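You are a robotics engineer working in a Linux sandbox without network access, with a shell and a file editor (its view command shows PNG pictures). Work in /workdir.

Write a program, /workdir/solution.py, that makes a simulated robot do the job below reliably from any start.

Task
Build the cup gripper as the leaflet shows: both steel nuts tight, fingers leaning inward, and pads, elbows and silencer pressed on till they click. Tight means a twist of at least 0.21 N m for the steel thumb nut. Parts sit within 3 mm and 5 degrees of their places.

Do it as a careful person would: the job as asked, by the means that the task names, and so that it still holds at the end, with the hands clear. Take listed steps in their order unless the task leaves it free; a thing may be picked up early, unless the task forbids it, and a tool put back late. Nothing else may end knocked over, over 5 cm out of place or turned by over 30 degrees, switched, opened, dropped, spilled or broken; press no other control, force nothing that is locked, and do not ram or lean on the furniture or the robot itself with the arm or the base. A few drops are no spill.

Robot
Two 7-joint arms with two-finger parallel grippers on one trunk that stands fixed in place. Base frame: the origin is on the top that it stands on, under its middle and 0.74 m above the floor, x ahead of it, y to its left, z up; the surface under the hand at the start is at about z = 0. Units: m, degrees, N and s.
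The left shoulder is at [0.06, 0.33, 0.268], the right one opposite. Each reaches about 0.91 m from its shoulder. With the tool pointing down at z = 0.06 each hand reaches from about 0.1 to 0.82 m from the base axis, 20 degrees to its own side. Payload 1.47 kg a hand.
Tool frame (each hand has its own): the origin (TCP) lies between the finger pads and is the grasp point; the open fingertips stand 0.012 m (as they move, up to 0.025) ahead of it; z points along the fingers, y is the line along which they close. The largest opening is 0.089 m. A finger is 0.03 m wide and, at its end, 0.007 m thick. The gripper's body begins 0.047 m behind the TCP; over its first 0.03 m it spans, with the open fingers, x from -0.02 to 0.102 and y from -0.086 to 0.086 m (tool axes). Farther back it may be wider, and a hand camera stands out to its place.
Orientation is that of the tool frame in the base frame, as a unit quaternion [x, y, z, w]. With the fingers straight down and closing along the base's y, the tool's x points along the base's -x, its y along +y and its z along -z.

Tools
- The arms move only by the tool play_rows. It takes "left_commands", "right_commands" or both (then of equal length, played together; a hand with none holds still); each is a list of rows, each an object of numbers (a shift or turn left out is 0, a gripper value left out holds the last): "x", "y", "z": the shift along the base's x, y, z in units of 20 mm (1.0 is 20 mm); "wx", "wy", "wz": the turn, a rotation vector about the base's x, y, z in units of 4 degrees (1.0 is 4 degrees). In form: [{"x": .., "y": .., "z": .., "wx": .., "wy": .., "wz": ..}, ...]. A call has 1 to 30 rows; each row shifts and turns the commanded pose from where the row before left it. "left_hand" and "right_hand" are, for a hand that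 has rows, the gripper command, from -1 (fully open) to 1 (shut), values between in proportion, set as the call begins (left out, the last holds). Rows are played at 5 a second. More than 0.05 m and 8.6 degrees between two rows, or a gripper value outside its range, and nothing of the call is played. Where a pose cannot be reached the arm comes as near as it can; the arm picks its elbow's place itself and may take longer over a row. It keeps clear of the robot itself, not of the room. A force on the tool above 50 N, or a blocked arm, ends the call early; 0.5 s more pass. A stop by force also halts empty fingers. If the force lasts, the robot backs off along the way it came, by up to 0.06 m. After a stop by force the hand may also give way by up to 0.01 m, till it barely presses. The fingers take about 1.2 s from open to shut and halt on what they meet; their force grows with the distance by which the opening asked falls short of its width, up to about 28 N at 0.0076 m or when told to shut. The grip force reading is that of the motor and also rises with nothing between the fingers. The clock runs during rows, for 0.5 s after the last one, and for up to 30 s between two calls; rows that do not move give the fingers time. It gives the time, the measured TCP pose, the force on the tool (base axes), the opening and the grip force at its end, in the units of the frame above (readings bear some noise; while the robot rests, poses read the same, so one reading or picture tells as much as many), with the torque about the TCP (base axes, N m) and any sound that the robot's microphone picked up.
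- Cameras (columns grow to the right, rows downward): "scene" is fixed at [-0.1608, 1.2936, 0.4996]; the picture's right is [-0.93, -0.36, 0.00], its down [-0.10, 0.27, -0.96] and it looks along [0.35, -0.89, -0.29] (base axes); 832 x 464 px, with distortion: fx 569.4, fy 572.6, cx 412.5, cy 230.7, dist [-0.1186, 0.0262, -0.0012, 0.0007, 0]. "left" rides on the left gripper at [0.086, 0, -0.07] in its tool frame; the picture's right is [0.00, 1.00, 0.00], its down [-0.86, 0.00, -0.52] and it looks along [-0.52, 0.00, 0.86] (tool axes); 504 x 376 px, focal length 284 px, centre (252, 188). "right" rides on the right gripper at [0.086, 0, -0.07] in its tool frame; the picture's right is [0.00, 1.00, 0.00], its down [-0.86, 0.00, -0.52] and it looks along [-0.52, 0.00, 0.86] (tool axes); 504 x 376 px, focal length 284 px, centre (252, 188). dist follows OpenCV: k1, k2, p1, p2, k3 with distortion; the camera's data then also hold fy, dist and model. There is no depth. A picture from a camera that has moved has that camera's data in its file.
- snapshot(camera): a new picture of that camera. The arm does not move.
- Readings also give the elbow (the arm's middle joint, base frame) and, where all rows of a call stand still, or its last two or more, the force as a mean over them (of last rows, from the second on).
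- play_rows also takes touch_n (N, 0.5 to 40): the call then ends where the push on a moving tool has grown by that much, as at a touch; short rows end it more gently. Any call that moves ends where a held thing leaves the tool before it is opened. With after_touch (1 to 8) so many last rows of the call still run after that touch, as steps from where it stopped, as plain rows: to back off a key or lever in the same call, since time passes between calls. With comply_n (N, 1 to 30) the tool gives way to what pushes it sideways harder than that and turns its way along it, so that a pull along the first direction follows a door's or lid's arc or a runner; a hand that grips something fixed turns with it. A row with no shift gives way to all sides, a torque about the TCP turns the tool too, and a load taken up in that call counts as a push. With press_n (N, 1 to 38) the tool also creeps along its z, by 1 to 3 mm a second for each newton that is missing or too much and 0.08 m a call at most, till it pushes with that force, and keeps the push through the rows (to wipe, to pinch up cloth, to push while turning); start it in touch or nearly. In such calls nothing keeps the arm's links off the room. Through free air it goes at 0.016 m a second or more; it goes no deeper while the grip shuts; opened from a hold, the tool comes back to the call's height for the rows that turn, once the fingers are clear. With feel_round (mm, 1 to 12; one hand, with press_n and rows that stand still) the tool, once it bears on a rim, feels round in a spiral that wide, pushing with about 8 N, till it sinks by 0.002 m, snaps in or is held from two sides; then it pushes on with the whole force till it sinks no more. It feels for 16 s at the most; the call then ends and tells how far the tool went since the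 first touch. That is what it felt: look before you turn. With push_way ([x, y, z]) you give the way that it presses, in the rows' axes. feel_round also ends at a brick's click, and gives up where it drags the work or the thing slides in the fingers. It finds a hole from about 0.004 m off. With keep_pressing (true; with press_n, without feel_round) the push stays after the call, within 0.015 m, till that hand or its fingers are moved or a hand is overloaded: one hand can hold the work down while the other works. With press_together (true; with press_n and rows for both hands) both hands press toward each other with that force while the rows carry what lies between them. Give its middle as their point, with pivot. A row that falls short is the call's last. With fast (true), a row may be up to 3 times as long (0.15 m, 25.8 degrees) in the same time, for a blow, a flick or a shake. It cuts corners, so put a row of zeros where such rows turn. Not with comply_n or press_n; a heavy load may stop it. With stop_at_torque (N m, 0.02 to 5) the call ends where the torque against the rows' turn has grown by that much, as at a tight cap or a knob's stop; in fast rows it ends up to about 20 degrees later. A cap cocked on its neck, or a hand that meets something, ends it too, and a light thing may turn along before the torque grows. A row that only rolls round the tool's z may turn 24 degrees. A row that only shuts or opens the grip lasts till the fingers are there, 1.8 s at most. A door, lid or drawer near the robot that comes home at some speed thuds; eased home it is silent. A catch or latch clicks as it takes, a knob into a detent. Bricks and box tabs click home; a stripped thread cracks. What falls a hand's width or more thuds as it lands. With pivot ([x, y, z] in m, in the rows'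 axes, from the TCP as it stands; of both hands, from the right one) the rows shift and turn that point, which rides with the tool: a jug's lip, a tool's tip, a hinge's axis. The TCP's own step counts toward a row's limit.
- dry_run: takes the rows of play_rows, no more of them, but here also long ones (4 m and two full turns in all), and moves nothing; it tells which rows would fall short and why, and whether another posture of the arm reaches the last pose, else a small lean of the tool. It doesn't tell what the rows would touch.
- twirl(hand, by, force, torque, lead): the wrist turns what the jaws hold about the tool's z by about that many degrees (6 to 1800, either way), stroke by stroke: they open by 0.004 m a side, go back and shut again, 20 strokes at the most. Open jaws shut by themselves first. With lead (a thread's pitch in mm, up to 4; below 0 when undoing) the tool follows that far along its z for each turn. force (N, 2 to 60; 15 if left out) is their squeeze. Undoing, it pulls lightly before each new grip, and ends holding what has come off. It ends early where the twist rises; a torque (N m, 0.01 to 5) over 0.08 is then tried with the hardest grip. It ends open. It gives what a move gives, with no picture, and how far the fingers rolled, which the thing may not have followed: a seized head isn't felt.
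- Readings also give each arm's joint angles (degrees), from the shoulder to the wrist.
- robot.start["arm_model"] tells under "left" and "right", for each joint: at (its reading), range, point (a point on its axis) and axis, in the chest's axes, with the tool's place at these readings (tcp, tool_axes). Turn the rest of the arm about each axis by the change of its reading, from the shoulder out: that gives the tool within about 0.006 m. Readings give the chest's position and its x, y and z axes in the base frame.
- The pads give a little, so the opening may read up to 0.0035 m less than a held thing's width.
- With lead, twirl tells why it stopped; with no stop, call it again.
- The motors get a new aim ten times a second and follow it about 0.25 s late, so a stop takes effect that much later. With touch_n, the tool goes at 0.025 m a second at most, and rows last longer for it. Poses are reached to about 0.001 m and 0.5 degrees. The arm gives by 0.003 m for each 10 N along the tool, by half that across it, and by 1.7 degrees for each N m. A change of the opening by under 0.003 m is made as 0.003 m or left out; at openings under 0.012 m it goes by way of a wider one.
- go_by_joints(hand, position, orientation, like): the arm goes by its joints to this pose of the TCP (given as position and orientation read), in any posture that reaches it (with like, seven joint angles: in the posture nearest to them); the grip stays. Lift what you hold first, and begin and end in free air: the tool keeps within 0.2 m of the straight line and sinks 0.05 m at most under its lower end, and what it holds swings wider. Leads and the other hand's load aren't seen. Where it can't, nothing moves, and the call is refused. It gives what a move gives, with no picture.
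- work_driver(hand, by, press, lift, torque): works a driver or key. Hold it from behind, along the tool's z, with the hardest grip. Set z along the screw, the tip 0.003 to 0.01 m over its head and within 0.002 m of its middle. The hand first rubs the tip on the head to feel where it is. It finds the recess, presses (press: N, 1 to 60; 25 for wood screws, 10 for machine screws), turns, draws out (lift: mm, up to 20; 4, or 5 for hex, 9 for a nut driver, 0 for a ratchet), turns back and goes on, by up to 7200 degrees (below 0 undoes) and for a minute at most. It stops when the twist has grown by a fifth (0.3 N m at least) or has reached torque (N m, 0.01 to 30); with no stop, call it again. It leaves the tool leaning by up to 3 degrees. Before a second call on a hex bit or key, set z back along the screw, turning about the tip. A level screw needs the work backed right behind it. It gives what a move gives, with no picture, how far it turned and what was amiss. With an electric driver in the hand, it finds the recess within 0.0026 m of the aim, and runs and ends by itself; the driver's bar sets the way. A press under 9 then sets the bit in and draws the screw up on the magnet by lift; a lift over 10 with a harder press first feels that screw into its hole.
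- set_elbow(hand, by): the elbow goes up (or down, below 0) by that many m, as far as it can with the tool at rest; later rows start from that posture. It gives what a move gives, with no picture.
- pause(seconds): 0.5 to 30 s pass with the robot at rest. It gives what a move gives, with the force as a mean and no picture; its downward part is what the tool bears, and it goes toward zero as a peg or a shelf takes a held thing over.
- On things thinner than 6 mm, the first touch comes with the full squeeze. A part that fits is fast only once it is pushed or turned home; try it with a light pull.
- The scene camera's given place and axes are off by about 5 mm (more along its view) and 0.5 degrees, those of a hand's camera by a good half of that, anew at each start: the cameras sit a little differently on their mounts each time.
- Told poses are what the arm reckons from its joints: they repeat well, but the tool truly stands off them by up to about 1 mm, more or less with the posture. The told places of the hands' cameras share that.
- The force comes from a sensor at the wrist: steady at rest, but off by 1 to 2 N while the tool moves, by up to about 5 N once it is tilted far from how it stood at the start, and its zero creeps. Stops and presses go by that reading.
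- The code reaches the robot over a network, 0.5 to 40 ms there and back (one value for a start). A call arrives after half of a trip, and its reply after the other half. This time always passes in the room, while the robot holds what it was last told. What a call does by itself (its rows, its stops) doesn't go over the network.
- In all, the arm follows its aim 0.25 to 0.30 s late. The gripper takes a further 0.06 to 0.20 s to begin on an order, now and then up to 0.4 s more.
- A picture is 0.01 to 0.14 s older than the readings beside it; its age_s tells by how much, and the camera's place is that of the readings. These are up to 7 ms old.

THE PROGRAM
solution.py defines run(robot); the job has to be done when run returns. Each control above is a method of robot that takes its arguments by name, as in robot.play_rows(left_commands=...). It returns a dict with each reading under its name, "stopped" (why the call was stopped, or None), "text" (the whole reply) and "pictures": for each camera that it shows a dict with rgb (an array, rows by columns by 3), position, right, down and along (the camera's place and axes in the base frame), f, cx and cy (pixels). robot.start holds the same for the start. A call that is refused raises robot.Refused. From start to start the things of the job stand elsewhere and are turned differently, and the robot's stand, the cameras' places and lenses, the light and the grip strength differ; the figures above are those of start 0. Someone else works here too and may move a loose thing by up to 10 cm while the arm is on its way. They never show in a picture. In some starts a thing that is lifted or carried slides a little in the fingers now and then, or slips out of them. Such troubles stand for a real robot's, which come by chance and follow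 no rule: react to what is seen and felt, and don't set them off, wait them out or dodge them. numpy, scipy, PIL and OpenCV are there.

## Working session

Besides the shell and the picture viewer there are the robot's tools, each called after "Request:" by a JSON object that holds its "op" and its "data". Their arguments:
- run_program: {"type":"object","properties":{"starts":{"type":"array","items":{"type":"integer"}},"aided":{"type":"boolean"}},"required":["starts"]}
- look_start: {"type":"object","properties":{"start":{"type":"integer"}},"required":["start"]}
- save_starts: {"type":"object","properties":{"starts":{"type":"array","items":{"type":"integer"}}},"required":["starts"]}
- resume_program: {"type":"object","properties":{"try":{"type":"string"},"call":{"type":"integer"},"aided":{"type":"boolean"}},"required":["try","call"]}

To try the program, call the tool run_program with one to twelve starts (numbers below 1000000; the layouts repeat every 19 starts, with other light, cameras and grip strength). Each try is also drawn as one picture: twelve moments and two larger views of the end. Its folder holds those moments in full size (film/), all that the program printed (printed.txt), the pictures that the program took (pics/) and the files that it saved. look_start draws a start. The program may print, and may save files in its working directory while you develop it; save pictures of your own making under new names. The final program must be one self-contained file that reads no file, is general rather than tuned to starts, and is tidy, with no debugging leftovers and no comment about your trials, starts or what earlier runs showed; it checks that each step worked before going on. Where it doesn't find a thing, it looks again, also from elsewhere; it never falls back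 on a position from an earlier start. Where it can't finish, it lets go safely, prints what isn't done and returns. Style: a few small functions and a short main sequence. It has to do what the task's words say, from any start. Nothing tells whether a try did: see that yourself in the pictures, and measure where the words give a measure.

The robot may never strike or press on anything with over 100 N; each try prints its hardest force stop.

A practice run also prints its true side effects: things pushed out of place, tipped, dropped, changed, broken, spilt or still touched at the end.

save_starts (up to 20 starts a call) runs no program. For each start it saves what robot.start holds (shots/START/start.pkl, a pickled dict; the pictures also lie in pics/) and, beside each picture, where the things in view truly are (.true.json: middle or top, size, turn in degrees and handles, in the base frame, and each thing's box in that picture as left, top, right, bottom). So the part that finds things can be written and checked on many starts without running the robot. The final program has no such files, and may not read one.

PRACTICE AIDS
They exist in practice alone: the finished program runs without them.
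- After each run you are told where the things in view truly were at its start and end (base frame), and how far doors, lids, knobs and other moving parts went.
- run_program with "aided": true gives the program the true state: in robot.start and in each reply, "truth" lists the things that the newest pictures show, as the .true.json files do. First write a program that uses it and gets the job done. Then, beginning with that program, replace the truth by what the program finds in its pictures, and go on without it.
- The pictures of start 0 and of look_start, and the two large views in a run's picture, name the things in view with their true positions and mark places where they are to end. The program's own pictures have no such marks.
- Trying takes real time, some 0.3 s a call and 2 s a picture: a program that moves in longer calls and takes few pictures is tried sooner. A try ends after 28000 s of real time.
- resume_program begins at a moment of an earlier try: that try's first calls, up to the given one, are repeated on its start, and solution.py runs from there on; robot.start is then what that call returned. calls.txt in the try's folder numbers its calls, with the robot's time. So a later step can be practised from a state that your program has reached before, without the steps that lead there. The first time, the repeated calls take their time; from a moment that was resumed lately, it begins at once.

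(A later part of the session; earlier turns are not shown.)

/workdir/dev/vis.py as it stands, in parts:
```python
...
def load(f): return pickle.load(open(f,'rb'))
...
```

```bash
cd /workdir && cat src/f_plan.py src/g_job.py
```

```text
# ---------------------------------------------------------------- choosing how to carry a part

@dataclass(eq=False)
class Hold:
    """A way to take a part."""
    tool: np.ndarray       # the tool's pose in the part's frame as the fingers shut
    held: np.ndarray       # the part's pose in the tool frame once they have
    width: float
    pitch: float           # the tool's lean about the line of closing; above 0 the camera is raised
    skew: float            # how far the fingers stand askew to the part
    cost: float

    @property
    def gap(self):
        return round(self.width + 14 + abs(self.skew) / 2)


@dataclass(eq=False)
class Move:
    arm: Arm
    hold: Hold
    target: np.ndarray     # where the part is to go
    cost: float


def upright(pose):
    return pose[2, 2] > 0.95


def tool_at(point, across, pitch, grip):
    """The tool's pose with a point between its pads, as deep as the bench and the part allow."""
    sin, cos = np.sin(np.radians(pitch)), np.cos(np.radians(pitch))
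    share = min(grip.depth, point[2] / MM - 1.5) / (15 * abs(sin) + grip.depth * cos)
    on_pad = (np.sign(-pitch) * 15 * (1 - share) * MM, 0, fingertip(grip.width * MM) - grip.depth * share * MM)
    return frame(point, (across - 90) * Z) @ DOWN @ spin(pitch, Y) @ frame(-np.array(on_pad))


def holds(kind, pose, pitches, skews=(0,)):
    """The ways to take a part with fingers that close along a level line."""
    for twin, (rank, grip) in itertools.product(kind.alike(pose), enumerate(kind.grips)):
        across = twin[:3, :3] @ grip.across
        if abs(across[2]) < 0.22:
            roll = np.degrees(np.cross(across, unit(across * (1, 1, 0))))
            twin = frame(twin[:3, 3], roll) @ shifted(twin, -twin[:3, 3])
            point = apply(twin, np.array(grip.point) * MM)
            flips = (0, 180) if kind.sweep == 360 else (0,)
            for flip, pitch, skew in itertools.product(flips, pitches, skews if kind.sweep or not upright(pose) else (0,)):
                square, tool = (tool_at(point, heading(across) + flip + turn, pitch, grip) for turn in (0, skew))
                cost = rank + abs(pitch) / 40 + abs(skew) / 6
                yield Hold(inv(pose) @ tool, inv(square) @ twin, grip.width, pitch, skew, cost)


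class Planner:
    """Finds the next move that brings a part to its slot, if need be by way of a free spot on the bench."""

    def __init__(self, bench, part, slot):
        self.bench, self.part, self.slot = bench, part, slot
        self.ground, self.efforts, self.takeable = bench.ground(part, stand=True), {}, {}

    def effort(self, arm, tool, gap):
        key = arm, (tool.round(3) + 0.0).tobytes(), gap
        if key not in self.efforts:
            strain = arm.strain(tool) + sum(6 for pose in self.bench.shunned if np.linalg.norm(pose - tool) < 0.4
                                            and np.linalg.norm((pose - tool)[:2, 3]) < 0.02)
            self.efforts[key] = strain + self.ground.crowding(tool, gap) if strain < np.inf else strain
        return self.efforts[key]

    def picks(self, pose, pitches, skews=(0,)):
        for hold, arm in itertools.product(holds(self.part.kind, pose, pitches, skews), self.bench.arms):
            cost = hold.cost + self.effort(arm, pose @ hold.tool, hold.gap)
            if cost < np.inf:
                yield Move(arm, hold, pose, cost)

    def moves(self, picks, targets):
        """The ways to go on from the picks to the targets, which come with their costs; the best first."""
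        found = []
        for pick, (target, cost) in itertools.product(picks, targets):
            tool = target @ inv(pick.hold.held)
            cost += pick.cost + self.effort(pick.arm, tool, round(pick.hold.width + 12))
            if cost < np.inf:
                found.append(Move(pick.arm, pick.hold, target, cost))
        return sorted(found, key=lambda move: move.cost)

    def direct(self, pose):
        targets = [(twin, 0) for twin in self.part.kind.alike(self.slot)]
        return self.moves(self.picks(pose, (0,)), targets) if upright(pose) else []

    def free_spots(self):
        """Some places near the part that have room all round."""
        room = cv2.distanceTransform((self.ground.tops == 0).astype('uint8'), cv2.DIST_L2, 5) * CELL
        worth = np.minimum(room, 0.1) - 0.08 * np.linalg.norm(CELLS - self.part.middle, axis=2)
        reach = np.min([np.linalg.norm(CELLS - arm.base, axis=2) for arm in self.bench.arms], axis=0)
        worth[(room < self.part.kind.shape.radius + 0.015) | (abs(reach - 0.38) > 0.14) | (CELLS[..., 0] < 0.14)] = -1
        for _ in range(5):
            best = np.unravel_index(worth.argmax(), worth.shape)
            if worth[best] > -1:
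                yield CELLS[best], 2 - 20 * worth[best]
            worth[np.linalg.norm(CELLS - CELLS[best], axis=2) < 0.11] = -1

    def outlook(self, pose):
        """What it would cost to go on from this pose: to the slot, or from lying to standing."""
        if upright(pose):
            return min((move.cost for move in self.direct(pose)), default=np.inf)
        return min((pick.cost for pick in self.picks(pose, (55, -35)) if pick.hold.held[2, 2] < -0.5), default=np.inf)

    def rests(self, down, spots):
        poses = [(frame(spot, yaw * Z) @ self.part.kind.rest(down), cost) for spot, cost in spots for yaw in range(0, 360, 30)]
        return [(pose, cost + self.outlook(pose)) for pose, cost in poses]

    def staged(self):
        """The moves that stand the part on a free spot, or lay it there so that it can be stood up next."""
        pose, spots = self.part.pose, list(self.free_spots())
        targets = self.rests(-Z, spots)
        if not upright(pose):
            detour = 6 + 6 * self.part.shifts + min((cost for _, cost in targets), default=0)
            down = X if pose[2, 2] < -0.95 else -pose[2, :3].round()
            targets += [(target, cost + detour) for target, cost in self.rests(down, spots)]
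        return self.moves(self.picks(pose, (0, 20, -20, 35, -35, 55), (0, 12, -12, 24, -24, 36, -36)), targets)

    def works(self, move):
        """Whether the robot itself finds the move within reach."""
        arm, hold = move.arm, move.hold
        if self.takeable.get((arm, hold), 3) == 0:
            return False
        self.bench.park(next(other for other in self.bench.arms if other is not arm))
        ground, pick, place = self.bench.ground(self.part), self.part.pose @ hold.tool, move.target @ inv(hold.held)
        there = ground.route(arm, arm.pose, above(pick), cloud_of(hold.gap)) + [pick] * 3
        back = ground.route(arm, above(pick), arm.home, cloud_of(hold.gap))
        if (arm, hold) not in self.takeable and not arm.reaches(there + back):
            self.takeable[arm, hold] = 0
            return False
        self.takeable[arm, hold] = self.takeable.get((arm, hold), 3) - 1
        onward = ground.route(arm, above(pick), above(place), cloud_of(hold.gap, self.part, hold.held))
        return arm.reaches(there + onward + [place] * 3)


def above(pose, height=0.045):
    return shifted(pose, height * Z)


def choose_move(bench, parts, slot):
    """The part to take next, the move, and whether it ends in the slot."""
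    planners = [Planner(bench, part, slot) for part in parts]
    for final in True, False:
        options = [(planner, move) for planner in planners
                   for move in (planner.direct(planner.part.pose) if final else planner.staged())]
        for planner, move in sorted(options, key=lambda option: option[1].cost):
            if planner.works(move):
                return planner.part, move, final
    raise Trouble(f'no arm can carry the {parts[0].kind.name}')


# ---------------------------------------------------------------- handling

def pick_up(bench, part, move):
    """Takes the part after a close look; False if it does not lie as the move was planned for."""
    arm, hold, planned = move.arm, move.hold, part.pose
    arm.set_gap(hold.gap)
    bench.travel(arm, above(part.pose @ hold.tool))
    if not bench.confirm(part, [arm.look()]):
        bench.things.remove(part)
        raise Trouble(f'the {part.kind.name} is not where it was')
    part.pose = min(part.kind.alike(part.pose), key=lambda twin: np.linalg.norm(turn_between(planned, twin)))
    if np.linalg.norm(part.pose[:3, 3] - planned[:3, 3]) > 0.005 or np.linalg.norm(turn_between(planned, part.pose)) > 9:
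        return False
    tool = part.pose @ hold.tool
    arm.go(above(tool, 0.035))
    if arm.sink(np.zeros(3), tool[:3, 3], (0.02, 0.008, 0), touch=5) and arm.pose[2, 3] > tool[2, 3] + 0.002:
        raise Trouble(f'the fingers met something on the way down to the {part.kind.name}')
    arm.set_gap(0)
    if not -5 < arm.opening / MM - hold.width < 3 + abs(hold.skew) / 2:
        raise Trouble(f'the fingers missed the {part.kind.name}')
    arm.load, arm.held, arm.origin = part, hold.held, tool @ hold.held
    if not hold.skew:
        arm.held = shifted(hold.held, (inv(arm.pose) @ tool)[:3, 3] * (1, 0, 1))
    arm.go(above(arm.pose))
    return True


def let_go(arm):
    """Opens the fingers a little, and lifts them off the part."""
    arm.set_gap(min(arm.opening / MM + 12, FULL_GAP))
    arm.load = None
    arm.go(above(arm.pose))


def set_down(bench, arm, target):
    part = arm.load
    bench.travel(arm, above(target @ inv(arm.held)))
    for heights, touch in ((0.02, 0.008), 4), (np.arange(0.006, -0.005, -0.002), 2):
        if arm.sink(arm.held[:3, 3], target[:3, 3], heights, touch):
            break
    part.pose, part.shifts = target, part.shifts + 1
    let_go(arm)


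# ---------------------------------------------------------------- the job

@dataclass
class Step:
    name: str
    kind: Kind
    place: tuple           # in mm, in the housing's frame
    yaw: float = 0
    parent: int = 0        # what it sits on: 0 is the housing, 1 the part of the first step, and so on

    def ideal(self, bench):
        return bench.built[0].pose @ frame(np.array(self.place) * MM, self.yaw * Z)

    def slot(self, bench):
        """Where the part goes on; its parent may stand a little off its own place."""
        if not self.parent:
            return self.ideal(bench)
        return bench.built[self.parent].pose @ inv(STEPS[self.parent - 1].ideal(bench)) @ self.ideal(bench)


STEPS = [
    Step('piston', PISTON, (0, 0, 6)),
    Step('right jaw', JAW, (0, -44, 24), 90),
    Step('left jaw', JAW, (0, 44, 24), -90),
    Step('cover', COVER, (0, 0, 36)),
    Step('right nut', NUT, (0, -100, 48)),
    Step('left nut', NUT, (0, 100, 48)),
    Step('silencer', SILENCER, (-50.3, 0, 16)),
    Step('right elbow', ELBOW, (-50.3, -48.2, 16), 180),
    Step('left elbow', ELBOW, (-50.3, 48.2, 16), 180),
    Step('right finger', FINGER, (0, -44, 54), 90, parent=2),
    Step('left finger', FINGER, (0, 44, 54), -90, parent=3),
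    Step('right pad', PAD, (0, -33.8, 112), parent=10),
    Step('left pad', PAD, (0, 33.8, 112), parent=11),
]
PUSH_FITS = SILENCER, ELBOW, PAD
THREAD_PITCH = 1.25        # mm
NUT_TORQUE = 0.28          # N m; 0.21 counts as tight


def standoff(bench, arm, step):
    """How far the part in the fingers is above its seat."""
    return (arm.pose @ arm.held)[2, 3] - step.slot(bench)[2, 3]


def aim(bench, arm, step):
    """The step's slot, from a look at it and at the part in the fingers."""
    view = arm.look()
    bench.track_load(arm, view)
    bench.track_housing([view])
    if step.parent:
        refine({bench.built[step.parent]: IN_SEAT}, [view], others=bench.things)
    return step.slot(bench)


def is_on(bench, arm, step):
    """Whether the part in the fingers has gone into its slot; it may have slid, so the picture has the last word."""
    allowed = 0.011 if step.kind is NUT else 0.0035
    if standoff(bench, arm, step) > allowed:
        bench.track_load(arm, arm.look())
    return standoff(bench, arm, step) < allowed


def coax(bench, arm, step):
    """Pushes gently while the part makes headway, and feels round once it bears on a rim; True if it went on."""
    stalls = 0
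    while not is_on(bench, arm, step):
        if stalls == 2:
            return False
        height = arm.pose[2, 3]
        arm.play([], still=5, press_n=9, **(dict(feel_round=3) if stalls else {}))
        stalls = stalls + 1 if height - arm.pose[2, 3] < 0.0015 else 0
    return True


def engage(bench, arm, step, target):
    """Brings the part in the fingers down into its slot."""
    turn, arm.clicked = inv(step.slot(bench)) @ target, False
    rim = bench.ground(arm.load).dip(target, arm.load.kind.shape.cloud, 2)
    for _ in range(3):
        bench.travel(arm, above(target @ inv(arm.held), rim + 0.025))
        target = aim(bench, arm, step) @ turn
        arm.go(above(target @ inv(arm.held), rim + 0.02))
        arm.sink(arm.held[:3, 3], target[:3, 3], (rim + 0.012, rim + 0.006, rim + 0.002, -0.003))
        if coax(bench, arm, step):
            arm.load.pose = step.ideal(bench) @ turn
            return
        arm.go(above(arm.pose, rim + 0.02))
    raise Trouble(f'the {step.name} does not go on')


def screw_tight(bench, arm, step):
    """Turns the nut down till the twist rises at its seat; one that binds sooner is backed off and run on again."""
    for _ in range(8):
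        arm.reply = arm.robot.twirl(hand=arm.side, by=900, force=15, torque=NUT_TORQUE, lead=THREAD_PITCH)
        if 'torque asked' in str(arm.reply['stopped']):
            if standoff(bench, arm, step) < 0.004:
                return True
            arm.reply = arm.robot.twirl(hand=arm.side, by=-360, force=25, lead=-THREAD_PITCH)
    return False


def click_home(arm):
    """Presses harder and harder till the part clicks."""
    for force in (10, 15, 19, 23, 28, 34):
        if not arm.clicked:
            arm.play([], still=4, press_n=force)
    return arm.clicked


def fasten(bench, arm, step):
    """Makes the engaged part fast, and lets go of it; False if it did not tighten or click."""
    if step.kind is NUT:
        fast = screw_tight(bench, arm, step)
    else:
        fast = step.kind not in PUSH_FITS or click_home(arm)
        if step.kind is JAW or step.parent:     # a push makes the jaws creep along their pocket
            point = arm.held[:3, 3]
            arm.sink(point, np.r_[step.ideal(bench)[:2, 3], apply(arm.pose, point)[2]], (0.0003, 0.0003))
    let_go(arm)
    return fast


def sits_well(bench, arm, step, part):
    """Looks, if need be from two places, whether the part is in its slot."""
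    seat = inv(step.ideal(bench)) @ part.pose
    for retreat in (0, 0.04):
        if retreat:
            bench.travel(arm, above(arm.pose @ frame(-retreat * X), retreat))
        view = arm.look()
        bench.track_housing([view])
        part.pose = ideal = step.ideal(bench) @ seat
        refine({part: NEAR_SEAT}, [view], others=bench.things)
        if part.score > 0.15 and np.linalg.norm((part.pose - ideal)[:3, 3]) < 0.003:
            return True
    return False


def recover(bench):
    """Empties the hands after a trouble, and parks them; a part still held goes back to where it lay."""
    bench.stale = True
    for arm in bench.arms:
        arm.play([], still=5)
        bench.shunned.append(arm.pose)
        if arm.load and arm.opening < 0.005:
            bench.things.remove(arm.load)
            arm.load = None
        if arm.load:
            set_down(bench, arm, arm.origin)
        elif arm.reply[arm.side + '_grip_force'] > 5:
            arm.set_gap(min(arm.opening / MM + 12, FULL_GAP))
        bench.park(arm)


def fetch(bench, step):
    """Gets a part for the step into a hand that can put it on; returns that move."""
    for _ in range(10):
        if bench.stale or not bench.built or len(of_kind(bench.things, step.kind)) < step.kind.count:
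            bench.survey()
            continue
        part, move, final = choose_move(bench, bench.loose(step.kind), step.slot(bench))
        if pick_up(bench, part, move):
            if final:
                return move
            set_down(bench, move.arm, move.target)
    return None


def install(bench, step):
    """Does one step, and starts it afresh after a trouble; False if it cannot be done."""
    for _ in range(6):
        try:
            move = fetch(bench, step)
            if not move:
                return False
            arm, part = move.arm, move.arm.load
            engage(bench, arm, step, move.target)
            bench.built.append(part)
            return fasten(bench, arm, step) and sits_well(bench, arm, step, part)
        except Trouble as trouble:
            print(f'{step.name}: {trouble}')
            recover(bench)
            if len(bench.built) > STEPS.index(step) + 1:
                return True
    return False


def run(robot):
    bench, todo = Bench(robot), list(STEPS)
    try:
        while todo and install(bench, todo[0]):
            todo.pop(0)
        for arm in bench.arms:
            bench.park(arm)
    except (Trouble, robot.Refused) as trouble:
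        print(f'Giving up: {trouble}')
    print('Not done: ' + ', '.join(step.name for step in todo) if todo else 'The gripper is built.')
```

```bash
cd /workdir && sed -n 20,112p src/c_vision.py; cat dev/debug.py; cat dev/lg.sh dev/tr.sh dev/plan19.sh dev/t16.py dev/e9.py
```

```text
def of_kind(things, kind):
    return [thing for thing in things if thing.kind is kind]


def sample(image, pixels, how=cv2.INTER_LINEAR):
    """Interpolated values of an image at an n by m by 2 array of pixels."""
    return cv2.remap(image, np.asarray(pixels, 'float32'), None, how)


def disc(radius):
    return cv2.getStructuringElement(cv2.MORPH_ELLIPSE, (2 * radius + 1,) * 2)


class View:
    """A picture of a hand camera, prepared for matching outlines."""

    def __init__(self, arm, picture):
        self.arm, self.tool, self.gap = arm, arm.pose, round(arm.opening / MM)
        self.focal, self.centre = picture['f'], np.array([picture['cx'], picture['cy']]) - 0.5
        self.rgb = cv2.GaussianBlur(picture['rgb'].astype('float32') / 255, (0, 0), 0.7)
        self.size, self.spreads = np.array(self.rgb.shape[1::-1]), {}

    @property
    def camera(self):
        return self.tool @ self.arm.mount

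    def pixels(self, local):
        return local[..., :2] / np.maximum(local[..., 2:], 0.01) * self.focal + self.centre

    def project(self, points):
        return self.pixels(apply(inv(self.camera), points))

    def scale(self, point):
        return self.focal / max(np.linalg.norm(point - self.camera[:3, 3]), 0.05)

    def at(self, image, points):
        """The image's values where the points show; at its border for points beyond."""
        u, v = np.moveaxis(np.clip(self.project(points) + 0.5, 0, self.size - 1).astype(int), -1, 0)
        return image[v, u]

    def shows(self, points):
        return self.at(self.free, points) > 0

    @cached_property
    def free(self):
        """1 where the picture is neither covered by the hand nor near its border."""
        free = np.zeros(self.rgb.shape[:2], 'uint8')
        free[3:-3, 3:-3] = 1
        for hull in hand_shape(self.gap).hulls[:7]:
            self.fill(free, apply(self.tool, hull.points), 0)
        return cv2.erode(free, disc(3))

    def fill(self, mask, corners, value):
        if (apply(inv(self.camera), corners)[:, 2] > 0).any():
            cv2.fillConvexPoly(mask, cv2.convexHull(self.project(corners).round().astype('int32')), value)

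    def covered(self, things):
        """Which pixels show one of the things, or lie close beside one."""
        mask = np.zeros_like(self.free)
        for thing in things:
            for hull in thing.kind.shape.hulls:
                self.fill(mask, apply(thing.pose, hull.points), 1)
        return cv2.dilate(mask, disc(9)) > 0

    @cached_property
    def colour(self):
        """Log brightness, redness and greenness of each pixel beside those of the bench."""
        colour = np.log(self.rgb + 0.02) @ np.array([[1 / 3, 1 / 3, 1 / 3], [1, 0, -1], [-0.5, 1, -0.5]]).T
        samples, bench = colour[::4, ::4][self.free[::4, ::4] > 0], np.array([-0.6, 0.2, 0.02])
        for scale in (3, 2, 1, 1):
            weight = np.exp(-(((samples - bench) / (0.3, 0.05, 0.03) / scale) ** 2).sum(1)) + 1e-12
            bench = weight @ samples / weight.sum()
        return (colour - bench).astype('float32')

    @cached_property
    def slopes(self):
        mix = np.array([[1, 1, 1], [4.5, 0, -4.5], [-2.25, 4.5, -2.25]], 'float32') / 3
        channels = np.sqrt(self.rgb * 0.65 / np.quantile(self.rgb[::4, ::4], 0.8).item()) @ mix.T
        return [cv2.Sobel(channels, cv2.CV_32F, *order) / 8 for order in ((1, 0), (0, 1))]

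    def outline(self, thing, others=()):
        """The thing's contour where the others do not hide it: points, their pixels and normals there."""
        points, tangents = thing.kind.shape.contour(apply(inv(thing.pose), self.camera[:3, 3]))
        seen = ~hidden(self.camera[:3, 3], apply(thing.pose, points), set(others) - {thing})
        points, tangents = points[seen], tangents[seen]
        points, ahead = apply(thing.pose, points), apply(thing.pose, points + 0.1 * MM * tangents)
        pixels = self.project(points)
        along = (self.project(ahead) - pixels) / (0.1 * MM) * thing.kind.shape.step * MM
        return points, pixels, along[:, ::-1] * (-1, 1)

    def edge_offsets(self, pixels, normals, reach):
        """How far along each normal the picture has an edge, and how far to trust it."""


# ---- development instrumentation (never part of the final program)
import pickle as _pk, time as _time, traceback as _tb
_LOG = open('log.txt', 'w', buffering=1); _ST = dict(n=0, robot=None, bench=None, pending=None, t=0, dry=0, truth=None)
np.set_printoptions(precision=1, suppress=True, linewidth=200)
def _log(*a): print(f"[{_ST['t']:6.1f} c{_ST.get('calls',0)}]", *a, file=_LOG)
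def _draw(v, things):
    k = 2; a = cv2.resize(v.rgb[:, :, ::-1], None, fx=k, fy=k, interpolation=cv2.INTER_CUBIC); a = (255 * a.clip(0, 1) ** 0.7).astype('uint8')
    for t in things:
        if t.kind in (LEAFLET, STAND): continue
        for p in v.outline(t, things)[1]:
            if abs(p).max() < 2000: cv2.circle(a, tuple(int(q) for q in ((p + 0.5) * k - 0.5) * 16), 10, (0, 0, 255), -1, cv2.LINE_AA, 4)
    return a
def _flush():
    if _ST['pending']:
        n, v, raw = _ST['pending']; _ST['pending'] = None; b = _ST['bench']
        if v.tool[2, 3] < 0.29: cv2.imwrite(f'v{n:03d}.jpg', _draw(v, b.things), [1, 88])
        raw.update(things=[(t.kind.name, t.pose, t.score) for t in b.things], built=[b.things.index(t) for t in b.built if t in b.things], mount=v.arm.mount, held_after=v.arm.held)
        _pk.dump(raw, open(f'v{n:03d}.pkl', 'wb'))
class _Spy:
    def __init__(s, r): s._r = r; s.start = r.start; s.Refused = r.Refused
    def __getattr__(s, name):
        def call(**kw):
            if name != 'dry_run': _flush()
            else: _ST['dry'] += 1
            rep = getattr(s._r, name)(**kw); _ST['t'] = rep.get('time_s', _ST['t']); _ST['calls'] = _ST.get('calls', 0) + 1
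            if name == 'snapshot': _ST['pic'] = rep['pictures'][kw['camera']]; _ST['truth'] = rep.get('truth')
            opts = {k: v for k, v in kw.items() if not k.endswith(('commands', '_hand'))}
            extra = [l for l in rep['text'].split('\n') if not l.startswith(('time_s', 'left_', 'right_', 'chest', 'head pan', 'left joints', 'right joints', 'truth'))]
            if name not in ('dry_run', 'snapshot') and (set(opts) - {'touch_n'} or rep['stopped'] or extra):
                side = kw.get('hand') or ('left' if 'left_commands' in kw else 'right')
                _log('   ', name, opts if name != 'twirl' else '', 'pos', np.array(rep[side + '_position']) * 1000, 'F', rep[side + '_wrist_force'], *(['M', rep[side + '_moment']] if name == 'twirl' else []), 'open', rep[side + '_opening'], '|', ' / '.join(extra)[:420])
            return rep
        return call
_look = Arm.look
def _look2(arm):
    v = _look(arm); _ST['n'] += 1
    _ST['pending'] = (_ST['n'], v, dict(side=arm.side, pic=_ST['pic'], tool=v.tool, opening=arm.opening, truth=_ST['truth'], held=arm.held if arm.load else None, load=arm.load and arm.load.kind.name))
    return v
Arm.look = _look2
def _wrap(owner, name, before=None, after=None):
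    get, put = (owner.get, owner.__setitem__) if isinstance(owner, dict) else (lambda n: getattr(owner, n), lambda n, f: setattr(owner, n, f))
    f = get(name)
    if f is None: return
    def g(*a, **k):
        memo = before(*a, **k) if before else None
        try: out = f(*a, **k)
        except Trouble as e: _log('TROUBLE in', name, e); raise
        after and after(memo, out, *a, **k); return out
    put(name, g)
def _d(a, b): return f'{(b[:3,3]-a[:3,3])*1000} {turn_between(a,b)}'
G = globals()
_wrap(Bench, '__init__', after=lambda m, o, b, r: _ST.update(bench=b))
_wrap(Bench, 'survey', after=lambda m, o, b: _log('survey', ' '.join(f'{t.kind.name[:4]}({t.middle[0]*1000:.0f},{t.middle[1]*1000:.0f} {t.score:.2f})' for t in b.things if t not in b.built[1:])))
_wrap(Bench, 'confirm', lambda b, p, v, **k: p.pose, lambda m, o, b, p, v, **k: len(v) == 1 and _log(f"  v{_ST['n']} confirm", p.kind.name, o, f'{p.score:.2f}', _d(m, p.pose)))
_wrap(Bench, 'track_housing', lambda b, *a: b.built[0].pose, lambda m, o, b, *a: _log(f"  v{_ST['n']} housing {b.built[0].score:.2f}", _d(m, b.built[0].pose), f'z {b.built[0].pose[2,3]*1000:.1f}'))
_wrap(G, 'is_on', after=lambda m, o, b, a, s: _log('  is_on', o, (a.pose @ a.held - s.slot(b))[:3, 3] * 1000))
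_wrap(G, 'let_go', lambda a: _log('  release', (a.pose @ a.held - a.load.pose)[:3, 3] * 1000))
_wrap(Bench, 'seek_housing', after=lambda *a: _log('  SEEK housing'))
_wrap(Bench, 'track_load', lambda b, a, v: a.held, lambda m, o, b, a, v: _log(f"  v{_ST['n']} load {a.load.score:.2f}", _d(m, a.held)))
_wrap(G, 'choose_move', lambda *a: (_time.process_time(), _ST['dry']), lambda m, o, *a: _log('move', o[0].kind.name, o[0].middle * 1000, o[1].arm.side, 'FINAL' if o[2] else f'stage {o[1].target[:3,3]*1000} up={upright(o[1].target)}', f'w{o[1].hold.width} pitch {o[1].hold.pitch} skew {o[1].hold.skew} cost {o[1].cost:.1f}', 'pick', o[1].arm.polar(o[0].pose @ o[1].hold.tool) * [1000, 1, 1000, 1, 1, 1], 'place', o[1].arm.polar(o[1].target @ inv(o[1].hold.held)) * [1000, 1, 1000, 1, 1, 1], f"{_time.process_time()-m[0]:.0f}s {_ST['dry']-m[1]} dry"))
_wrap(G, 'pick_up', after=lambda m, o, b, p, mv: _log('  picked', o, f'opening {mv.arm.opening*1000:.1f}'))
_wrap(G, 'aim', after=lambda m, o, b, a, s: _log('  seat', o[:3, 3] * 1000, f'parent {b.built[s.parent].score:.2f}'))
_wrap(G, 'install', lambda b, s: _log('=====', s.name), lambda m, o, b, s: _log('  done', o, s.name, *([f'{b.built[-1].score:.2f}', (b.built[-1].pose - s.ideal(b))[:3, 3] * 1000, f'yaw {(turn_between(s.ideal(b), b.built[-1].pose)[2] + 90) % 180 - 90:.1f}' if s.kind.sweep else ''] if b.built else [])))
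for _n in ('engage', 'set_down', 'recover'): _wrap(G, _n)
_run = run
def run(robot):
    try: _run(_Spy(robot))
    except Exception: _log(_tb.format_exc()); print(_tb.format_exc()[-150:])
    _flush()
#!/bin/sh
# compact log
sed -e 's/; the commanded pose[^|]*$//' -e 's/stopped in row [0-9]* ([a-z]* hand): //' -e 's/the force on the tool changed by as much as was asked/TOUCH/' -e 's/play_rows //' -e 's/the [a-z]* tool went since the first touch:/went/' -e 's/  */ /g' /workdir/runs/$1*start$2/log.txt | grep -v "touch_n': 5}.*| $" | cut -c1-${3:-330}
#!/bin/bash
# troubles with context: tr.sh RUN START [before]
/workdir/dev/lg.sh $1 $2 ${4:-270} | grep -v "^ \|^\[.*housing 0.[5-9]\|seat \[\|twirl\|TROUBLE in \(install\|engage\|aim\)" | sed 's/survey hous.*/survey/; s/ [0-9]*s [0-9]* dry//; s/hand out of reach, approached as far as the arm can//' | grep -B${3:-3} "TROUBLE"
#!/bin/bash
cd /workdir; export OMP_NUM_THREADS=1 OPENBLAS_NUM_THREADS=1
(python dev/t16.py 22 0 2 20 23 24 25 26 27 > /tmp/a.txt 2>&1 &  python dev/t16.py 28 29 30 31 32 33 34 35 36 37 > /tmp/b.txt 2>&1; wait); cat /tmp/a.txt /tmp/b.txt | grep -v FINAL | awk '/^start/ {printf "\n%s:", $2; next} /!!/ {printf " FAIL %s;", $0; next} {s=$0; sub(/\[[^]]*\] \[[^]]*\] [0-9]+s$/,"",s); gsub(/ +/," ",s); sub(/stage \[[^]]*\]/,"",s); sub(/right |left /,"",s); sub(/True/,"U",s); sub(/False/,"L",s); sub(/ w.* c/,"",s); sub(/ [lr] /,"",s); printf "%s;", s}' | sed 's/  */ /g'
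import sys,glob,pickle,time; sys.path.insert(0,'/workdir/dev')
src=open('/workdir/dev/off.py').read().replace('[a-c]_','[a-z]_'); exec(src)
class Fake:
    class Refused(Exception): pass
    def __init__(s): s.start=load('/workdir/shots/0/start.pkl')
    def dry_run(s,**k): return {'text':'ok'}
def put(arm,pose):
    arm.reply=dict(arm.reply); arm.reply[arm.side+'_position']=pose[:3,3]; arm.reply[arm.side+'_orientation']=Rotation.from_matrix(pose[:3,:3]).as_quat()
Arm.go=lambda arm,*p,**k: put(arm,p[-1])
for s in map(int,sys.argv[1:]):
    b=Bench(Fake()); b.things=true_things(truth(load(surveys()[s]))); b.built=of_kind(b.things,HOUSING); b.fringe=fringe(b.things); print('start',s)
    for a in b.arms: put(a,a.home)
    for step in STEPS:
        for k in range(4):
            t=time.time()
            try: part,mv,final=choose_move(b,b.loose(step.kind),step.slot(b))
            except Trouble as e: print('  !!',e); break
            f=lambda p:(mv.arm.polar(p)*[1000,1,1000,1,1,1])[:4].round().astype(int)
            (not final or mv.cost>3.5) and print(f'  {step.name:13s}',mv.arm.side[0],'FINAL' if final else f'stage {(mv.target[:2,3]*1000).round()} {upright(mv.target)}',f'w{mv.hold.width} p{mv.hold.pitch} s{mv.hold.skew} c{mv.cost:.1f}',f(part.pose@mv.hold.tool),f(mv.target@inv(mv.hold.held)),f'{time.time()-t:.0f}s')
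            part.pose=mv.target; part.shifts+=1
            if final: b.built.append(part); break

def run(robot):
    np.set_printoptions(precision=0, suppress=True, linewidth=200)
    f = open('log.txt', 'w', buffering=1)
    arms = [Arm(robot, 'left'), Arm(robot, 'right')]
    for a in arms: a.go(*a.sweep([a.pose, a.home]))
    def show(arm, tag): print(tag, np.array(arm.reply[arm.side + '_joint angles']), np.array(arm.reply[arm.side + '_elbow']) * 1000, f"{arm.reply['time_s']:.0f}", file=f)
    def up(arm):
        arm.reply = robot.set_elbow(hand=arm.side, by=0.3); show(arm, '   up')
    for arm in arms:
      show(arm, 'home'); up(arm); print([l for l in arm.reply['text'].split('\n') if not l.startswith(('left_', 'right_', 'chest', 'truth', 'time'))], file=f)
      for rep in range(2 if arm is arms[0] else 1):
        for p in ((0.4, 0, 0.2, 0, 0, 0), (0.38, 50, 0.15, 0, 0, 0), (0.6, 75, 0.15, 40, 0, 0), (0.38, 50, 0.15, -100, 0, 0), (0.34, 25, 0.2, -65, 32, 15), (0.38, 35, 0.2, -55, -45, -32), (0.38, 50, 0.15, 0, 0, 0), (0.36, -50, 0.34, 0, 0, 0)):
            p = np.array(p) * (1, arm.inward, 1, -arm.inward, -arm.inward, 1)
            s = arm.play(arm.sweep([arm.pose, arm.unpolar(p)])); show(arm, f'{p*[1000,1,1000,1,1,1]} {s or ""}')
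            if rep: up(arm)
    f.close()
```

```bash
cd /workdir && ls runs/019_start3 runs/018_start35 | head -60; cat runs/019_start3/printed.txt | head -60; cat dev/off2.py dev/mont.py dev/t19.py
```

```text
runs/018_start35:
calls.txt
film
film.png
log.txt
pics
printed.txt
solution.py
v001.pkl
v002.pkl
v003.pkl
v004.pkl
v005.pkl
v006.pkl
v007.pkl
v008.pkl
v009.pkl
v010.pkl
v011.pkl
v012.pkl
v013.pkl
v014.pkl
v015.pkl
v016.pkl
v017.pkl
v018.pkl
v019.jpg
v019.pkl
v020.jpg
v020.pkl
v021.jpg
v021.pkl
v022.jpg
v022.pkl
v023.jpg
v023.pkl
v024.jpg
v024.pkl
v025.jpg
v025.pkl
v026.jpg
v026.pkl
v027.jpg
v027.pkl
v028.jpg
v028.pkl
v029.jpg
v029.pkl
v030.jpg
v030.pkl
v031.jpg
v031.pkl
v032.jpg
v032.pkl
v033.jpg
v033.pkl
v034.jpg
v034.pkl
v035.jpg
v035.pkl
import sys,glob,pickle,time; sys.path.insert(0,'/workdir/dev')
exec(open('/workdir/dev/off.py').read().replace('[a-c]_','[a-z]_'))
K={k.name:k for k in NAMES.values()}
def shot(run,n):
    d=load(glob.glob(f'/workdir/runs/{run}*')[0]+f'/v{n:03d}.pkl'); a=FakeArm(d['side']); a.mount=d['mount']; a.pose=d['tool']; a.opening=d['opening']
    things=[Thing(K[k],p,s) for k,p,s in d['things']]; a.held=d['held']; a.load=None
    if d['load']: a.load=min(of_kind(things,K[d['load']]),key=lambda t:np.linalg.norm(t.pose[:3,3]-a.pose[:3,3]))
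    return View(a,d['pic']),things,d
import sys,cv2,numpy as np,glob
sys.path.insert(0,'/workdir/dev'); from vis import grid
d=glob.glob(f'/workdir/runs/{sys.argv[1]}*')[0]; ims=[]
crop=len(sys.argv)>2 and sys.argv[2]=='c'
for n in sys.argv[2+crop:]:
    a=cv2.imread(f'{d}/v{int(n):03d}.jpg')
    a=a[150:650,254:754].copy() if crop else cv2.resize(a,(756,564),interpolation=cv2.INTER_AREA)
    cv2.putText(a,n,(5,20),0,0.7,(255,0,0),2); ims.append(a)
cv2.imwrite('/workdir/m1.png',grid(ims,3 if crop else 2))
exec(open('/workdir/dev/off2.py').read())
exec(open('/workdir/dev/t16.py').read().split('for s in map')[0].split("exec(src)")[1])
v,things,d=shot('016_start34',119)
b=Bench(Fake()); b.things=things; b.built=[things[i] for i in d['built']]
for a in b.arms: put(a,a.home)
p=b.loose(ELBOW)[0]; print(p.pose)
pl=Planner(b,p,STEPS[8].slot(b))
pk=list(pl.picks(p.pose,(0,20,-20,35,-35,55),(0,12,-12,24,-24,36,-36)))
print(len(pk),[(m.arm.side[0],m.hold.width,m.hold.pitch,m.hold.skew,round(m.cost,1)) for m in sorted(pk,key=lambda m:m.cost)[:12]])
print(list(pl.free_spots())); print(len(pl.staged()), len(pl.direct(pl.part.pose)))
for t in ELBOW.alike(pl.slot):
  for h in holds(ELBOW,frame((0.3,0,0)),(0,)):
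    tool=t@inv(h.held); print(h.width,[ (round(a.strain(tool),1)) for a in b.arms],[round(pl.ground.dip(tool,hand_shape(h.width+12).cloud,l)*1000,1) for l in range(3)])
```

```bash
cd /workdir && cat runs/019_start3/log.txt; python - <<'E'
import pickle,pprint
s=pickle.load(open('shots/0/start.pkl','rb'))
pprint.pprint(s['arm_model'],width=200)
print([k for k in s])
E
```

```text
home [-33. -24. -13. 121.  -5.  82.   5.] [ -6. 301. 557.] 5
   up [-33. -24. -13. 121.  -5.  82.   5.] [ -6. 301. 557.] 14
['left hand out of reach, approached as far as the arm can: row 1', 'head pan, tilt: [-9.8, 63.6]']
[400.  -0. 200.   0.   0.   0.]  [ -8. -11.   8. 134.   1.  58.  -2.] [ 54. 321. 566.] 18
[380. -50. 150.   0.   0.   0.]  [ 18. -13.  31. 143.   9.  49.  -7.] [ 29. 312. 564.] 23
[600. -75. 150.  40.   0.   0.]  [ 46.  35.  37.  89. -22.  64.  53.] [176. 163. 485.] 26
[ 380.  -50.  150. -100.    0.    0.]  [   3.  -16.   46.  142.   15.   50. -112.] [ 13. 295. 560.] 31
[340. -25. 200. -65.  32.  15.]  [-28. -14.  67. 130. -15.  78. -48.] [ 38. 263. 557.] 33
[380. -35. 200. -55. -45. -32.]  [   4.  -19.    5.  154.   70.   62. -127.] [ 12. 329. 562.] 38
[380. -50. 150.   0.   0.   0.]  [ -6. -19.  55. 142.  20.  51. -15.] [ -1. 280. 555.] 42
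[360.  50. 340.   0.   0.   0.]  [-57. -23.   6. 121.   2.  82.  -2.] [ 29. 272. 558.] 50
[400.  -0. 200.   0.   0.   0.]  [-30. -13.  29. 134.   8.  58.  -6.] [ 53. 296. 564.] 55
   up [-30. -13.  29. 134.   8.  58.  -6.] [ 53. 296. 564.] 56
[380. -50. 150.   0.   0.   0.]  [ -4. -18.  53. 142.  18.  51. -14.] [  3. 284. 557.] 60
   up [  8. -14.  42. 142.  12.  50.  -9.] [ 21. 300. 562.] 61
[600. -75. 150.  40.   0.   0.]  [ 43.  36.  41.  90. -25.  64.  56.] [184. 167. 484.] 64
   up [63. 30. 15. 91. -8. 60. 45.] [135. 156. 497.] 66
[ 380.  -50.  150. -100.    0.    0.]  [  34.  -12.   16.  143.    4.   48. -103.] [ 44. 324. 565.] 70
   up [  34.  -12.   16.  143.    4.   48. -103.] [ 44. 323. 565.] 71
[340. -25. 200. -65.  32.  15.]  [ 21.  -5.  20. 129. -24.  81. -40.] [ 74. 305. 564.] 74
   up [ 21.  -5.  20. 129. -24.  81. -40.] [ 74. 305. 564.] 74
[380. -35. 200. -55. -45. -32.]  [  47.  -24.  -34.  155.   59.   48. -119.] [ 26. 410. 553.] 80
   up [  35.  -22.  -24.  154.   63.   52. -122.] [ 21. 383. 558.] 80
[380. -50. 150.   0.   0.   0.]  [ 25. -12.  24. 142.   6.  48.  -5.] [ 38. 317. 565.] 84
   up [ 25. -12.  24. 142.   7.  48.  -5.] [ 38. 317. 565.] 85
[360.  50. 340.   0.   0.   0.]  [-24. -25. -21. 121.  -8.  83.   8.] [-20. 314. 554.] 94
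   up [-24. -25. -21. 121.  -8.  83.   8.] [-20. 314. 554.] 94
home [-22. -25. -22. 121.  -9.  83.   9.] [ -22. -318.  554.] 13
   up [-22. -25. -22. 120.  -9.  83.   9.] [ -21. -318.  554.] 95
['right hand out of reach, approached as far as the arm can: row 1', 'head pan, tilt: [-9.8, 63.6]']
[400.   0. 200.  -0.  -0.   0.]  [  2. -12.  -2. 134.  -1.  57.   1.] [  52. -332.  566.] 100
[380.  50. 150.  -0.  -0.   0.]  [ 27. -12.  22. 142.   6.  49.  -4.] [  40. -318.  565.] 104
[600.  75. 150. -40.  -0.   0.]  [ 52.  32.  28.  90. -16.  62.  50.] [ 159. -160.  492.] 107
[380.  50. 150. 100.  -0.   0.]  [  18.  -13.   31.  142.    9.   49. -107.] [  31. -311.  564.] 112
[340.  25. 200.  65. -32.  15.]  [  2.  -7.  39. 130. -22.  80. -42.] [  66. -297.  564.] 115
[380.  35. 200.  55.  45. -32.]  [  25.  -20.  -15.  154.   66.   55. -124.] [  18. -364.  561.] 120
[380.  50. 150.  -0.  -0.   0.]  [ 17. -13.  32. 142.   9.  49.  -7.] [  31. -310.  564.] 123
[360. -50. 340.  -0.  -0.   0.]  [-33. -24. -14. 121.  -5.  82.   5.] [  -8. -301.  556.] 132
{'left': {'at': [-45.54, -14.06, 18.06, 121.77, 4.55, 71.69, 150.57],
          'axis': [[0.0, 0.0, -1.0], [-0.7137, 0.7004, 0.0], [0.1701, 0.1734, -0.9701], [-0.468, 0.8805, 0.0753], [-0.8268, -0.4664, 0.3145], [-0.4913, 0.871, 0.0], [0.0003, 0.0002, 1.0]],
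          'point': [[0.06, 0.33, 0.0], [0.06, 0.33, 0.0], [0.0102, 0.2792, 0.2843], [0.0557, 0.3024, 0.2964], [0.363, 0.4687, 0.262], [0.363, 0.4687, 0.262], [0.4292, 0.506, 0.165]],
          'range': [[-175.0, 175.0], [-116.0, 118.0], [-175.0, 175.0], [-3.0, 181.0], [-175.0, 175.0], [-95.0, 178.0], [-175.0, 175.0]],
          'slides': [False, False, False, False, False, False, False],
          'tcp': [0.4292, 0.506, 0.0152],
          'tool_axes': [[-1.0, 0.0, 0.0003], [0.0, 1.0, -0.0002], [-0.0003, -0.0002, -1.0]]},
 'right': {'at': [8.19, 14.28, 30.2, 91.58, -7.34, 76.13, -140.62],
           'axis': [[0.0, 0.0, 1.0], [-0.1425, 0.9898, 0.0], [0.2442, 0.0352, 0.9691], [-0.6057, 0.786, 0.1241], [0.7503, 0.616, -0.2398], [-0.6345, 0.7729, 0.0001], [-0.0001, 0.0001, -1.0]],
           'point': [[0.06, -0.33, 0.0], [0.06, -0.33, 0.0], [0.1315, -0.3197, 0.284], [0.1713, -0.2873, 0.2728], [0.4488, -0.0723, 0.2653], [0.4488, -0.0723, 0.2653], [0.5076, -0.024, 0.1683]],
           'range': [[-175.0, 175.0], [-116.0, 118.0], [-175.0, 175.0], [-3.0, 181.0], [-175.0, 175.0], [-95.0, 178.0], [-175.0, 175.0]],
           'slides': [False, False, False, False, False, False, False],
           'tcp': [0.5075, -0.024, 0.0185],
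           'tool_axes': [[-1.0, -0.0001, 0.0001], [-0.0001, 1.0, 0.0001], [-0.0001, 0.0001, -1.0]]}}
['stopped', 'text', 'time_s', 'left_position', 'left_orientation', 'left_wrist_force', 'left_moment', 'left_opening', 'left_grip_force', 'left_joint angles', 'left_elbow', 'right_position', 'right_orientation', 'right_wrist_force', 'right_moment', 'right_opening', 'right_grip_force', 'right_joint angles', 'right_elbow', 'chest position', 'chest axes', 'pictures', 'arm_model']
```

```bash
cd /workdir && dev/lg.sh 018 35 230 | grep -v "housing 0\.[4-9]\|twirl\|seat \[" | tail -60
```

```text
[2083.3 c1051] {} pos [ 269.3 -650.9 309.5] F [0.2, 0.7, 1.0] open 0.0889 | hardest press of base, trunk or arm so far: 46 N / stops so far: 3
[2086.5 c1053] {} pos [ 406.8 -491. 309.3] F [-0.3, 0.2, 1.0] open 0.0889 | hardest press of base, trunk or arm so far: 46 N / stops so far: 3
[2089.6 c1055] {} pos [ 438.9 -284.2 310.4] F [0.0, 0.5, 0.8] open 0.0889 | hardest press of base, trunk or arm so far: 46 N / stops so far: 3
[2092.7 c1057] {} pos [381.8 -86.9 311. ] F [0.4, 0.2, 0.9] open 0.0889 | hardest press of base, trunk or arm so far: 46 N / stops so far: 3
[2095.6 c1059] {} pos [230.3 34.2 309.6] F [0.2, 0.2, 0.8] open 0.0889 | hardest press of base, trunk or arm so far: 46 N / stops so far: 3
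[2100.2 c1061] {} pos [215.8 -25. 309.6] F [0.1, 1.0, 0.6] open 0.0889 | hardest press of base, trunk or arm so far: 46 N / stops so far: 3
[2103.3 c1063] {} pos [ 336.2 -164.3 309.9] F [0.5, 0.7, 0.4] open 0.0889 | hardest press of base, trunk or arm so far: 46 N / stops so far: 3
[2106.4 c1065] {} pos [ 382. -340.8 309.7] F [0.4, 0.9, 0.7] open 0.0889 | hardest press of base, trunk or arm so far: 46 N / stops so far: 3
[2109.7 c1067] {} pos [ 317.7 -524.6 309.5] F [0.2, 0.7, 0.2] open 0.0889 | hardest press of base, trunk or arm so far: 46 N / stops so far: 3
[2116.3 c1069] {} pos [ 298.2 -590.8 332.9] F [0.1, 0.6, 0.6] open 0.0889 | hardest press of base, trunk or arm so far: 46 N / stops so far: 3
[2118.4 c1070] {} pos [ 291.5 -605.7 338.4] F [0.4, 0.0, 0.7] open 0.0889 | hardest press of base, trunk or arm so far: 46 N / stops so far: 3
[2118.4 c1070] survey hous(238,35 0.60) leaf(566,35 0.87) pad(337,-280 0.44) pad(555,-300 0.39) fing(253,-308 0.47)
[2118.4 c1072] move finger [ 252.7 -308.3 38.3] left FINAL w22 pitch 0 skew 0 cost 1.4 pick [663.1 -73. 63.5 -34.2 0. 0. ] place [322.9 -52.4 119.2 142.4 -0.1 -0. ] 0s 2 dry
[2123.8 c1073] {} pos [291.2 605.6 338.7] F [0.0, 0.2, -1.4] open 0.036 | hardest press of base, trunk or arm so far: 46 N / stops so far: 3
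[2124.5 c1074] {} pos [291.2 605.6 338.7] F [0.1, 0.3, -1.3] open 0.036 | hardest press of base, trunk or arm so far: 46 N / stops so far: 3
[2131.1 c1075] {} pos [543.6 45.2 277.1] F [0.3, 0.6, -1.6] open 0.036 | hardest press of base, trunk or arm so far: 46 N / stops so far: 3
[2132.8 c1076] {} pos [479.8 -95.5 199.4] F [-0.2, 0.0, -0.9] open 0.036 | left hand out of reach, approached as far as the arm can: row 6 (row 6: joint 1 at its end (1 is at the shoulder); short by 0.022 m and 2.0 degrees) / hard
[2132.8 c1076] TROUBLE in pick_up the left arm fell short of its aim
[2134.3 c1077] {} pos [479.8 -95. 199. ] F [-0.2, 0.2, -1.4] open 0.036 | hardest press of base, trunk or arm so far: 46 N / stops so far: 3
[2140.8 c1078] {} pos [366.2 569.9 329.2] F [-0.4, 0.1, -1.2] open 0.036 | hardest press of base, trunk or arm so far: 46 N / stops so far: 3
[2142.7 c1079] {} pos [291.5 605.4 340.1] F [-0.2, 0.2, -1.3] open 0.036 | hardest press of base, trunk or arm so far: 46 N / stops so far: 3
[2144.3 c1080] {} pos [ 291.5 -605.7 338.3] F [-0.1, 0.0, 0.4] open 0.0889 | hardest press of base, trunk or arm so far: 46 N / stops so far: 3
[2146.0 c1081] {} pos [291.6 605.4 340.1] F [-0.4, 0.2, -1.2] open 0.0889 | hardest press of base, trunk or arm so far: 46 N / stops so far: 3
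[2146.7 c1082] {} pos [291.6 605.4 340.1] F [-0.3, 0.2, -1.3] open 0.0889 | hardest press of base, trunk or arm so far: 46 N / stops so far: 3
[2148.2 c1083] {} pos [316.7 636. 310.3] F [-0.4, 0.0, -1.0] open 0.0889 | hardest press of base, trunk or arm so far: 46 N / stops so far: 3
[2151.3 c1085] {} pos [440.7 453.2 309.8] F [-0.4, 0.2, -1.1] open 0.0889 | hardest press of base, trunk or arm so far: 46 N / stops so far: 3
[2154.4 c1087] {} pos [447.4 233.4 310. ] F [-0.3, 0.3, -0.8] open 0.0889 | hardest press of base, trunk or arm so far: 46 N / stops so far: 3
[2157.4 c1089] {} pos [361.9 38.8 310. ] F [-0.4, 0.2, -1.4] open 0.0889 | hardest press of base, trunk or arm so far: 46 N / stops so far: 3
[2160.3 c1091] {} pos [190.3 -69.5 310.1] F [-0.1, 0.2, -1.1] open 0.0889 | hardest press of base, trunk or arm so far: 46 N / stops so far: 3
[2164.8 c1093] {} pos [183.2 -8.2 309.6] F [0.1, 0.2, -0.9] open 0.0889 | hardest press of base, trunk or arm so far: 46 N / stops so far: 3
[2167.9 c1095] {} pos [328. 120.8 310.2] F [0.2, -0.2, -0.7] open 0.0889 | hardest press of base, trunk or arm so far: 46 N / stops so far: 3
[2171.1 c1097] {} pos [398.4 300. 310.1] F [-0.1, -0.1, -1.1] open 0.0889 | hardest press of base, trunk or arm so far: 46 N / stops so far: 3
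[2174.4 c1099] {} pos [354.2 499.7 310.5] F [0.1, 0.5, -1.0] open 0.0889 | hardest press of base, trunk or arm so far: 46 N / stops so far: 3
[2180.9 c1101] {} pos [307.4 586.5 333.5] F [-0.1, 0.3, -1.3] open 0.0889 | hardest press of base, trunk or arm so far: 46 N / stops so far: 3
[2183.0 c1102] {} pos [291.7 606.1 338.9] F [-0.2, 0.3, -1.1] open 0.0889 | hardest press of base, trunk or arm so far: 46 N / stops so far: 3
[2183.9 c1103] {} pos [ 291.6 -605.7 338.3] F [0.3, 0.0, 0.6] open 0.0889 | hardest press of base, trunk or arm so far: 46 N / stops so far: 3
[2184.7 c1104] {} pos [ 291.6 -605.7 338.3] F [0.3, 0.3, 0.6] open 0.0889 | hardest press of base, trunk or arm so far: 46 N / stops so far: 3
[2186.0 c1105] {} pos [ 316.8 -636.8 310.1] F [0.0, 0.3, 0.7] open 0.0889 | hardest press of base, trunk or arm so far: 46 N / stops so far: 3
[2189.1 c1107] {} pos [ 440.7 -453.5 309.3] F [0.8, 0.3, 0.3] open 0.0889 | hardest press of base, trunk or arm so far: 46 N / stops so far: 3
[2192.2 c1109] {} pos [ 448.7 -233.4 310.9] F [0.6, 0.3, 0.8] open 0.0889 | hardest press of base, trunk or arm so far: 46 N / stops so far: 3
[2195.3 c1111] {} pos [362.2 -38.3 309.6] F [0.6, 0.4, 0.7] open 0.0889 | hardest press of base, trunk or arm so far: 46 N / stops so far: 3
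[2198.3 c1113] {} pos [189.1 69. 310.2] F [0.2, 0.2, 0.8] open 0.0889 | hardest press of base, trunk or arm so far: 46 N / stops so far: 3
[2202.8 c1115] {} pos [183.6 8.6 309.8] F [-0.2, 1.0, 0.3] open 0.0889 | hardest press of base, trunk or arm so far: 46 N / stops so far: 3
[2205.9 c1117] {} pos [ 327.2 -120.9 310. ] F [0.8, 0.8, 0.7] open 0.0889 | hardest press of base, trunk or arm so far: 46 N / stops so far: 3
[2209.2 c1119] {} pos [ 399.2 -300.3 310. ] F [0.1, 0.4, 0.3] open 0.0889 | hardest press of base, trunk or arm so far: 46 N / stops so far: 3
[2212.6 c1121] {} pos [ 354.5 -500.2 310.5] F [0.2, 1.1, 0.7] open 0.0889 | hardest press of base, trunk or arm so far: 46 N / stops so far: 3
[2219.1 c1123] {} pos [ 306.8 -586.8 333.3] F [-0.5, 0.8, 0.3] open 0.0889 | hardest press of base, trunk or arm so far: 46 N / stops so far: 3
[2221.2 c1124] {} pos [ 291.2 -605.4 339.1] F [0.5, 0.8, 0.7] open 0.0889 | hardest press of base, trunk or arm so far: 46 N / stops so far: 3
[2221.2 c1124] survey hous(238,35 0.53) leaf(566,35 0.87) pad(336,-280 0.42) pad(555,-300 0.38) fing(252,-308 0.49)
[2221.2 c1126] move finger [ 252.3 -308.4 38.2] left FINAL w22 pitch 0 skew 0 cost 1.4 pick [663.1 -73. 63.4 -34.8 0. 0. ] place [322.9 -52.4 119.2 142.4 -0.1 -0. ] 0s 2 dry
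[2226.7 c1127] {} pos [291.8 606.1 338.8] F [0.0, 0.3, -0.9] open 0.0357 | hardest press of base, trunk or arm so far: 46 N / stops so far: 3
[2227.4 c1128] {} pos [291.8 606.1 338.8] F [-0.1, 0.3, -1.0] open 0.0357 | hardest press of base, trunk or arm so far: 46 N / stops so far: 3
[2233.9 c1129] {} pos [543.2 43.5 280.5] F [-0.1, -0.1, -0.9] open 0.0357 | hardest press of base, trunk or arm so far: 46 N / stops so far: 3
[2235.5 c1130] {} pos [479.4 -94.6 201.7] F [-0.7, -0.3, -0.8] open 0.0357 | left hand out of reach, approached as far as the arm can: row 5 (row 5: joint 1 at its end (1 is at the shoulder); short by 0.004 m and 0.0 degrees) / ha
[2235.5 c1130] TROUBLE in pick_up the left arm fell short of its aim
[2237.0 c1131] {} pos [480. -94.5 201. ] F [-0.3, -0.1, -1.0] open 0.0357 | hardest press of base, trunk or arm so far: 46 N / stops so far: 3
[2243.6 c1132] {} pos [384.1 558.4 328.8] F [-0.5, -0.3, -0.9] open 0.0357 | hardest press of base, trunk or arm so far: 46 N / stops so far: 3
[2245.7 c1133] {} pos [291.3 605.6 339.4] F [-0.4, -0.1, -0.7] open 0.0357 | hardest press of base, trunk or arm so far: 46 N / stops so far: 3
[2247.2 c1134] {} pos [ 291.2 -605.4 339.1] F [0.6, 1.0, 1.1] open 0.0889 | hardest press of base, trunk or arm so far: 46 N / stops so far: 3
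[2247.2 c1134] done False left finger 0.56 [ 0.2 -86.5 2.2] yaw -0.5
```

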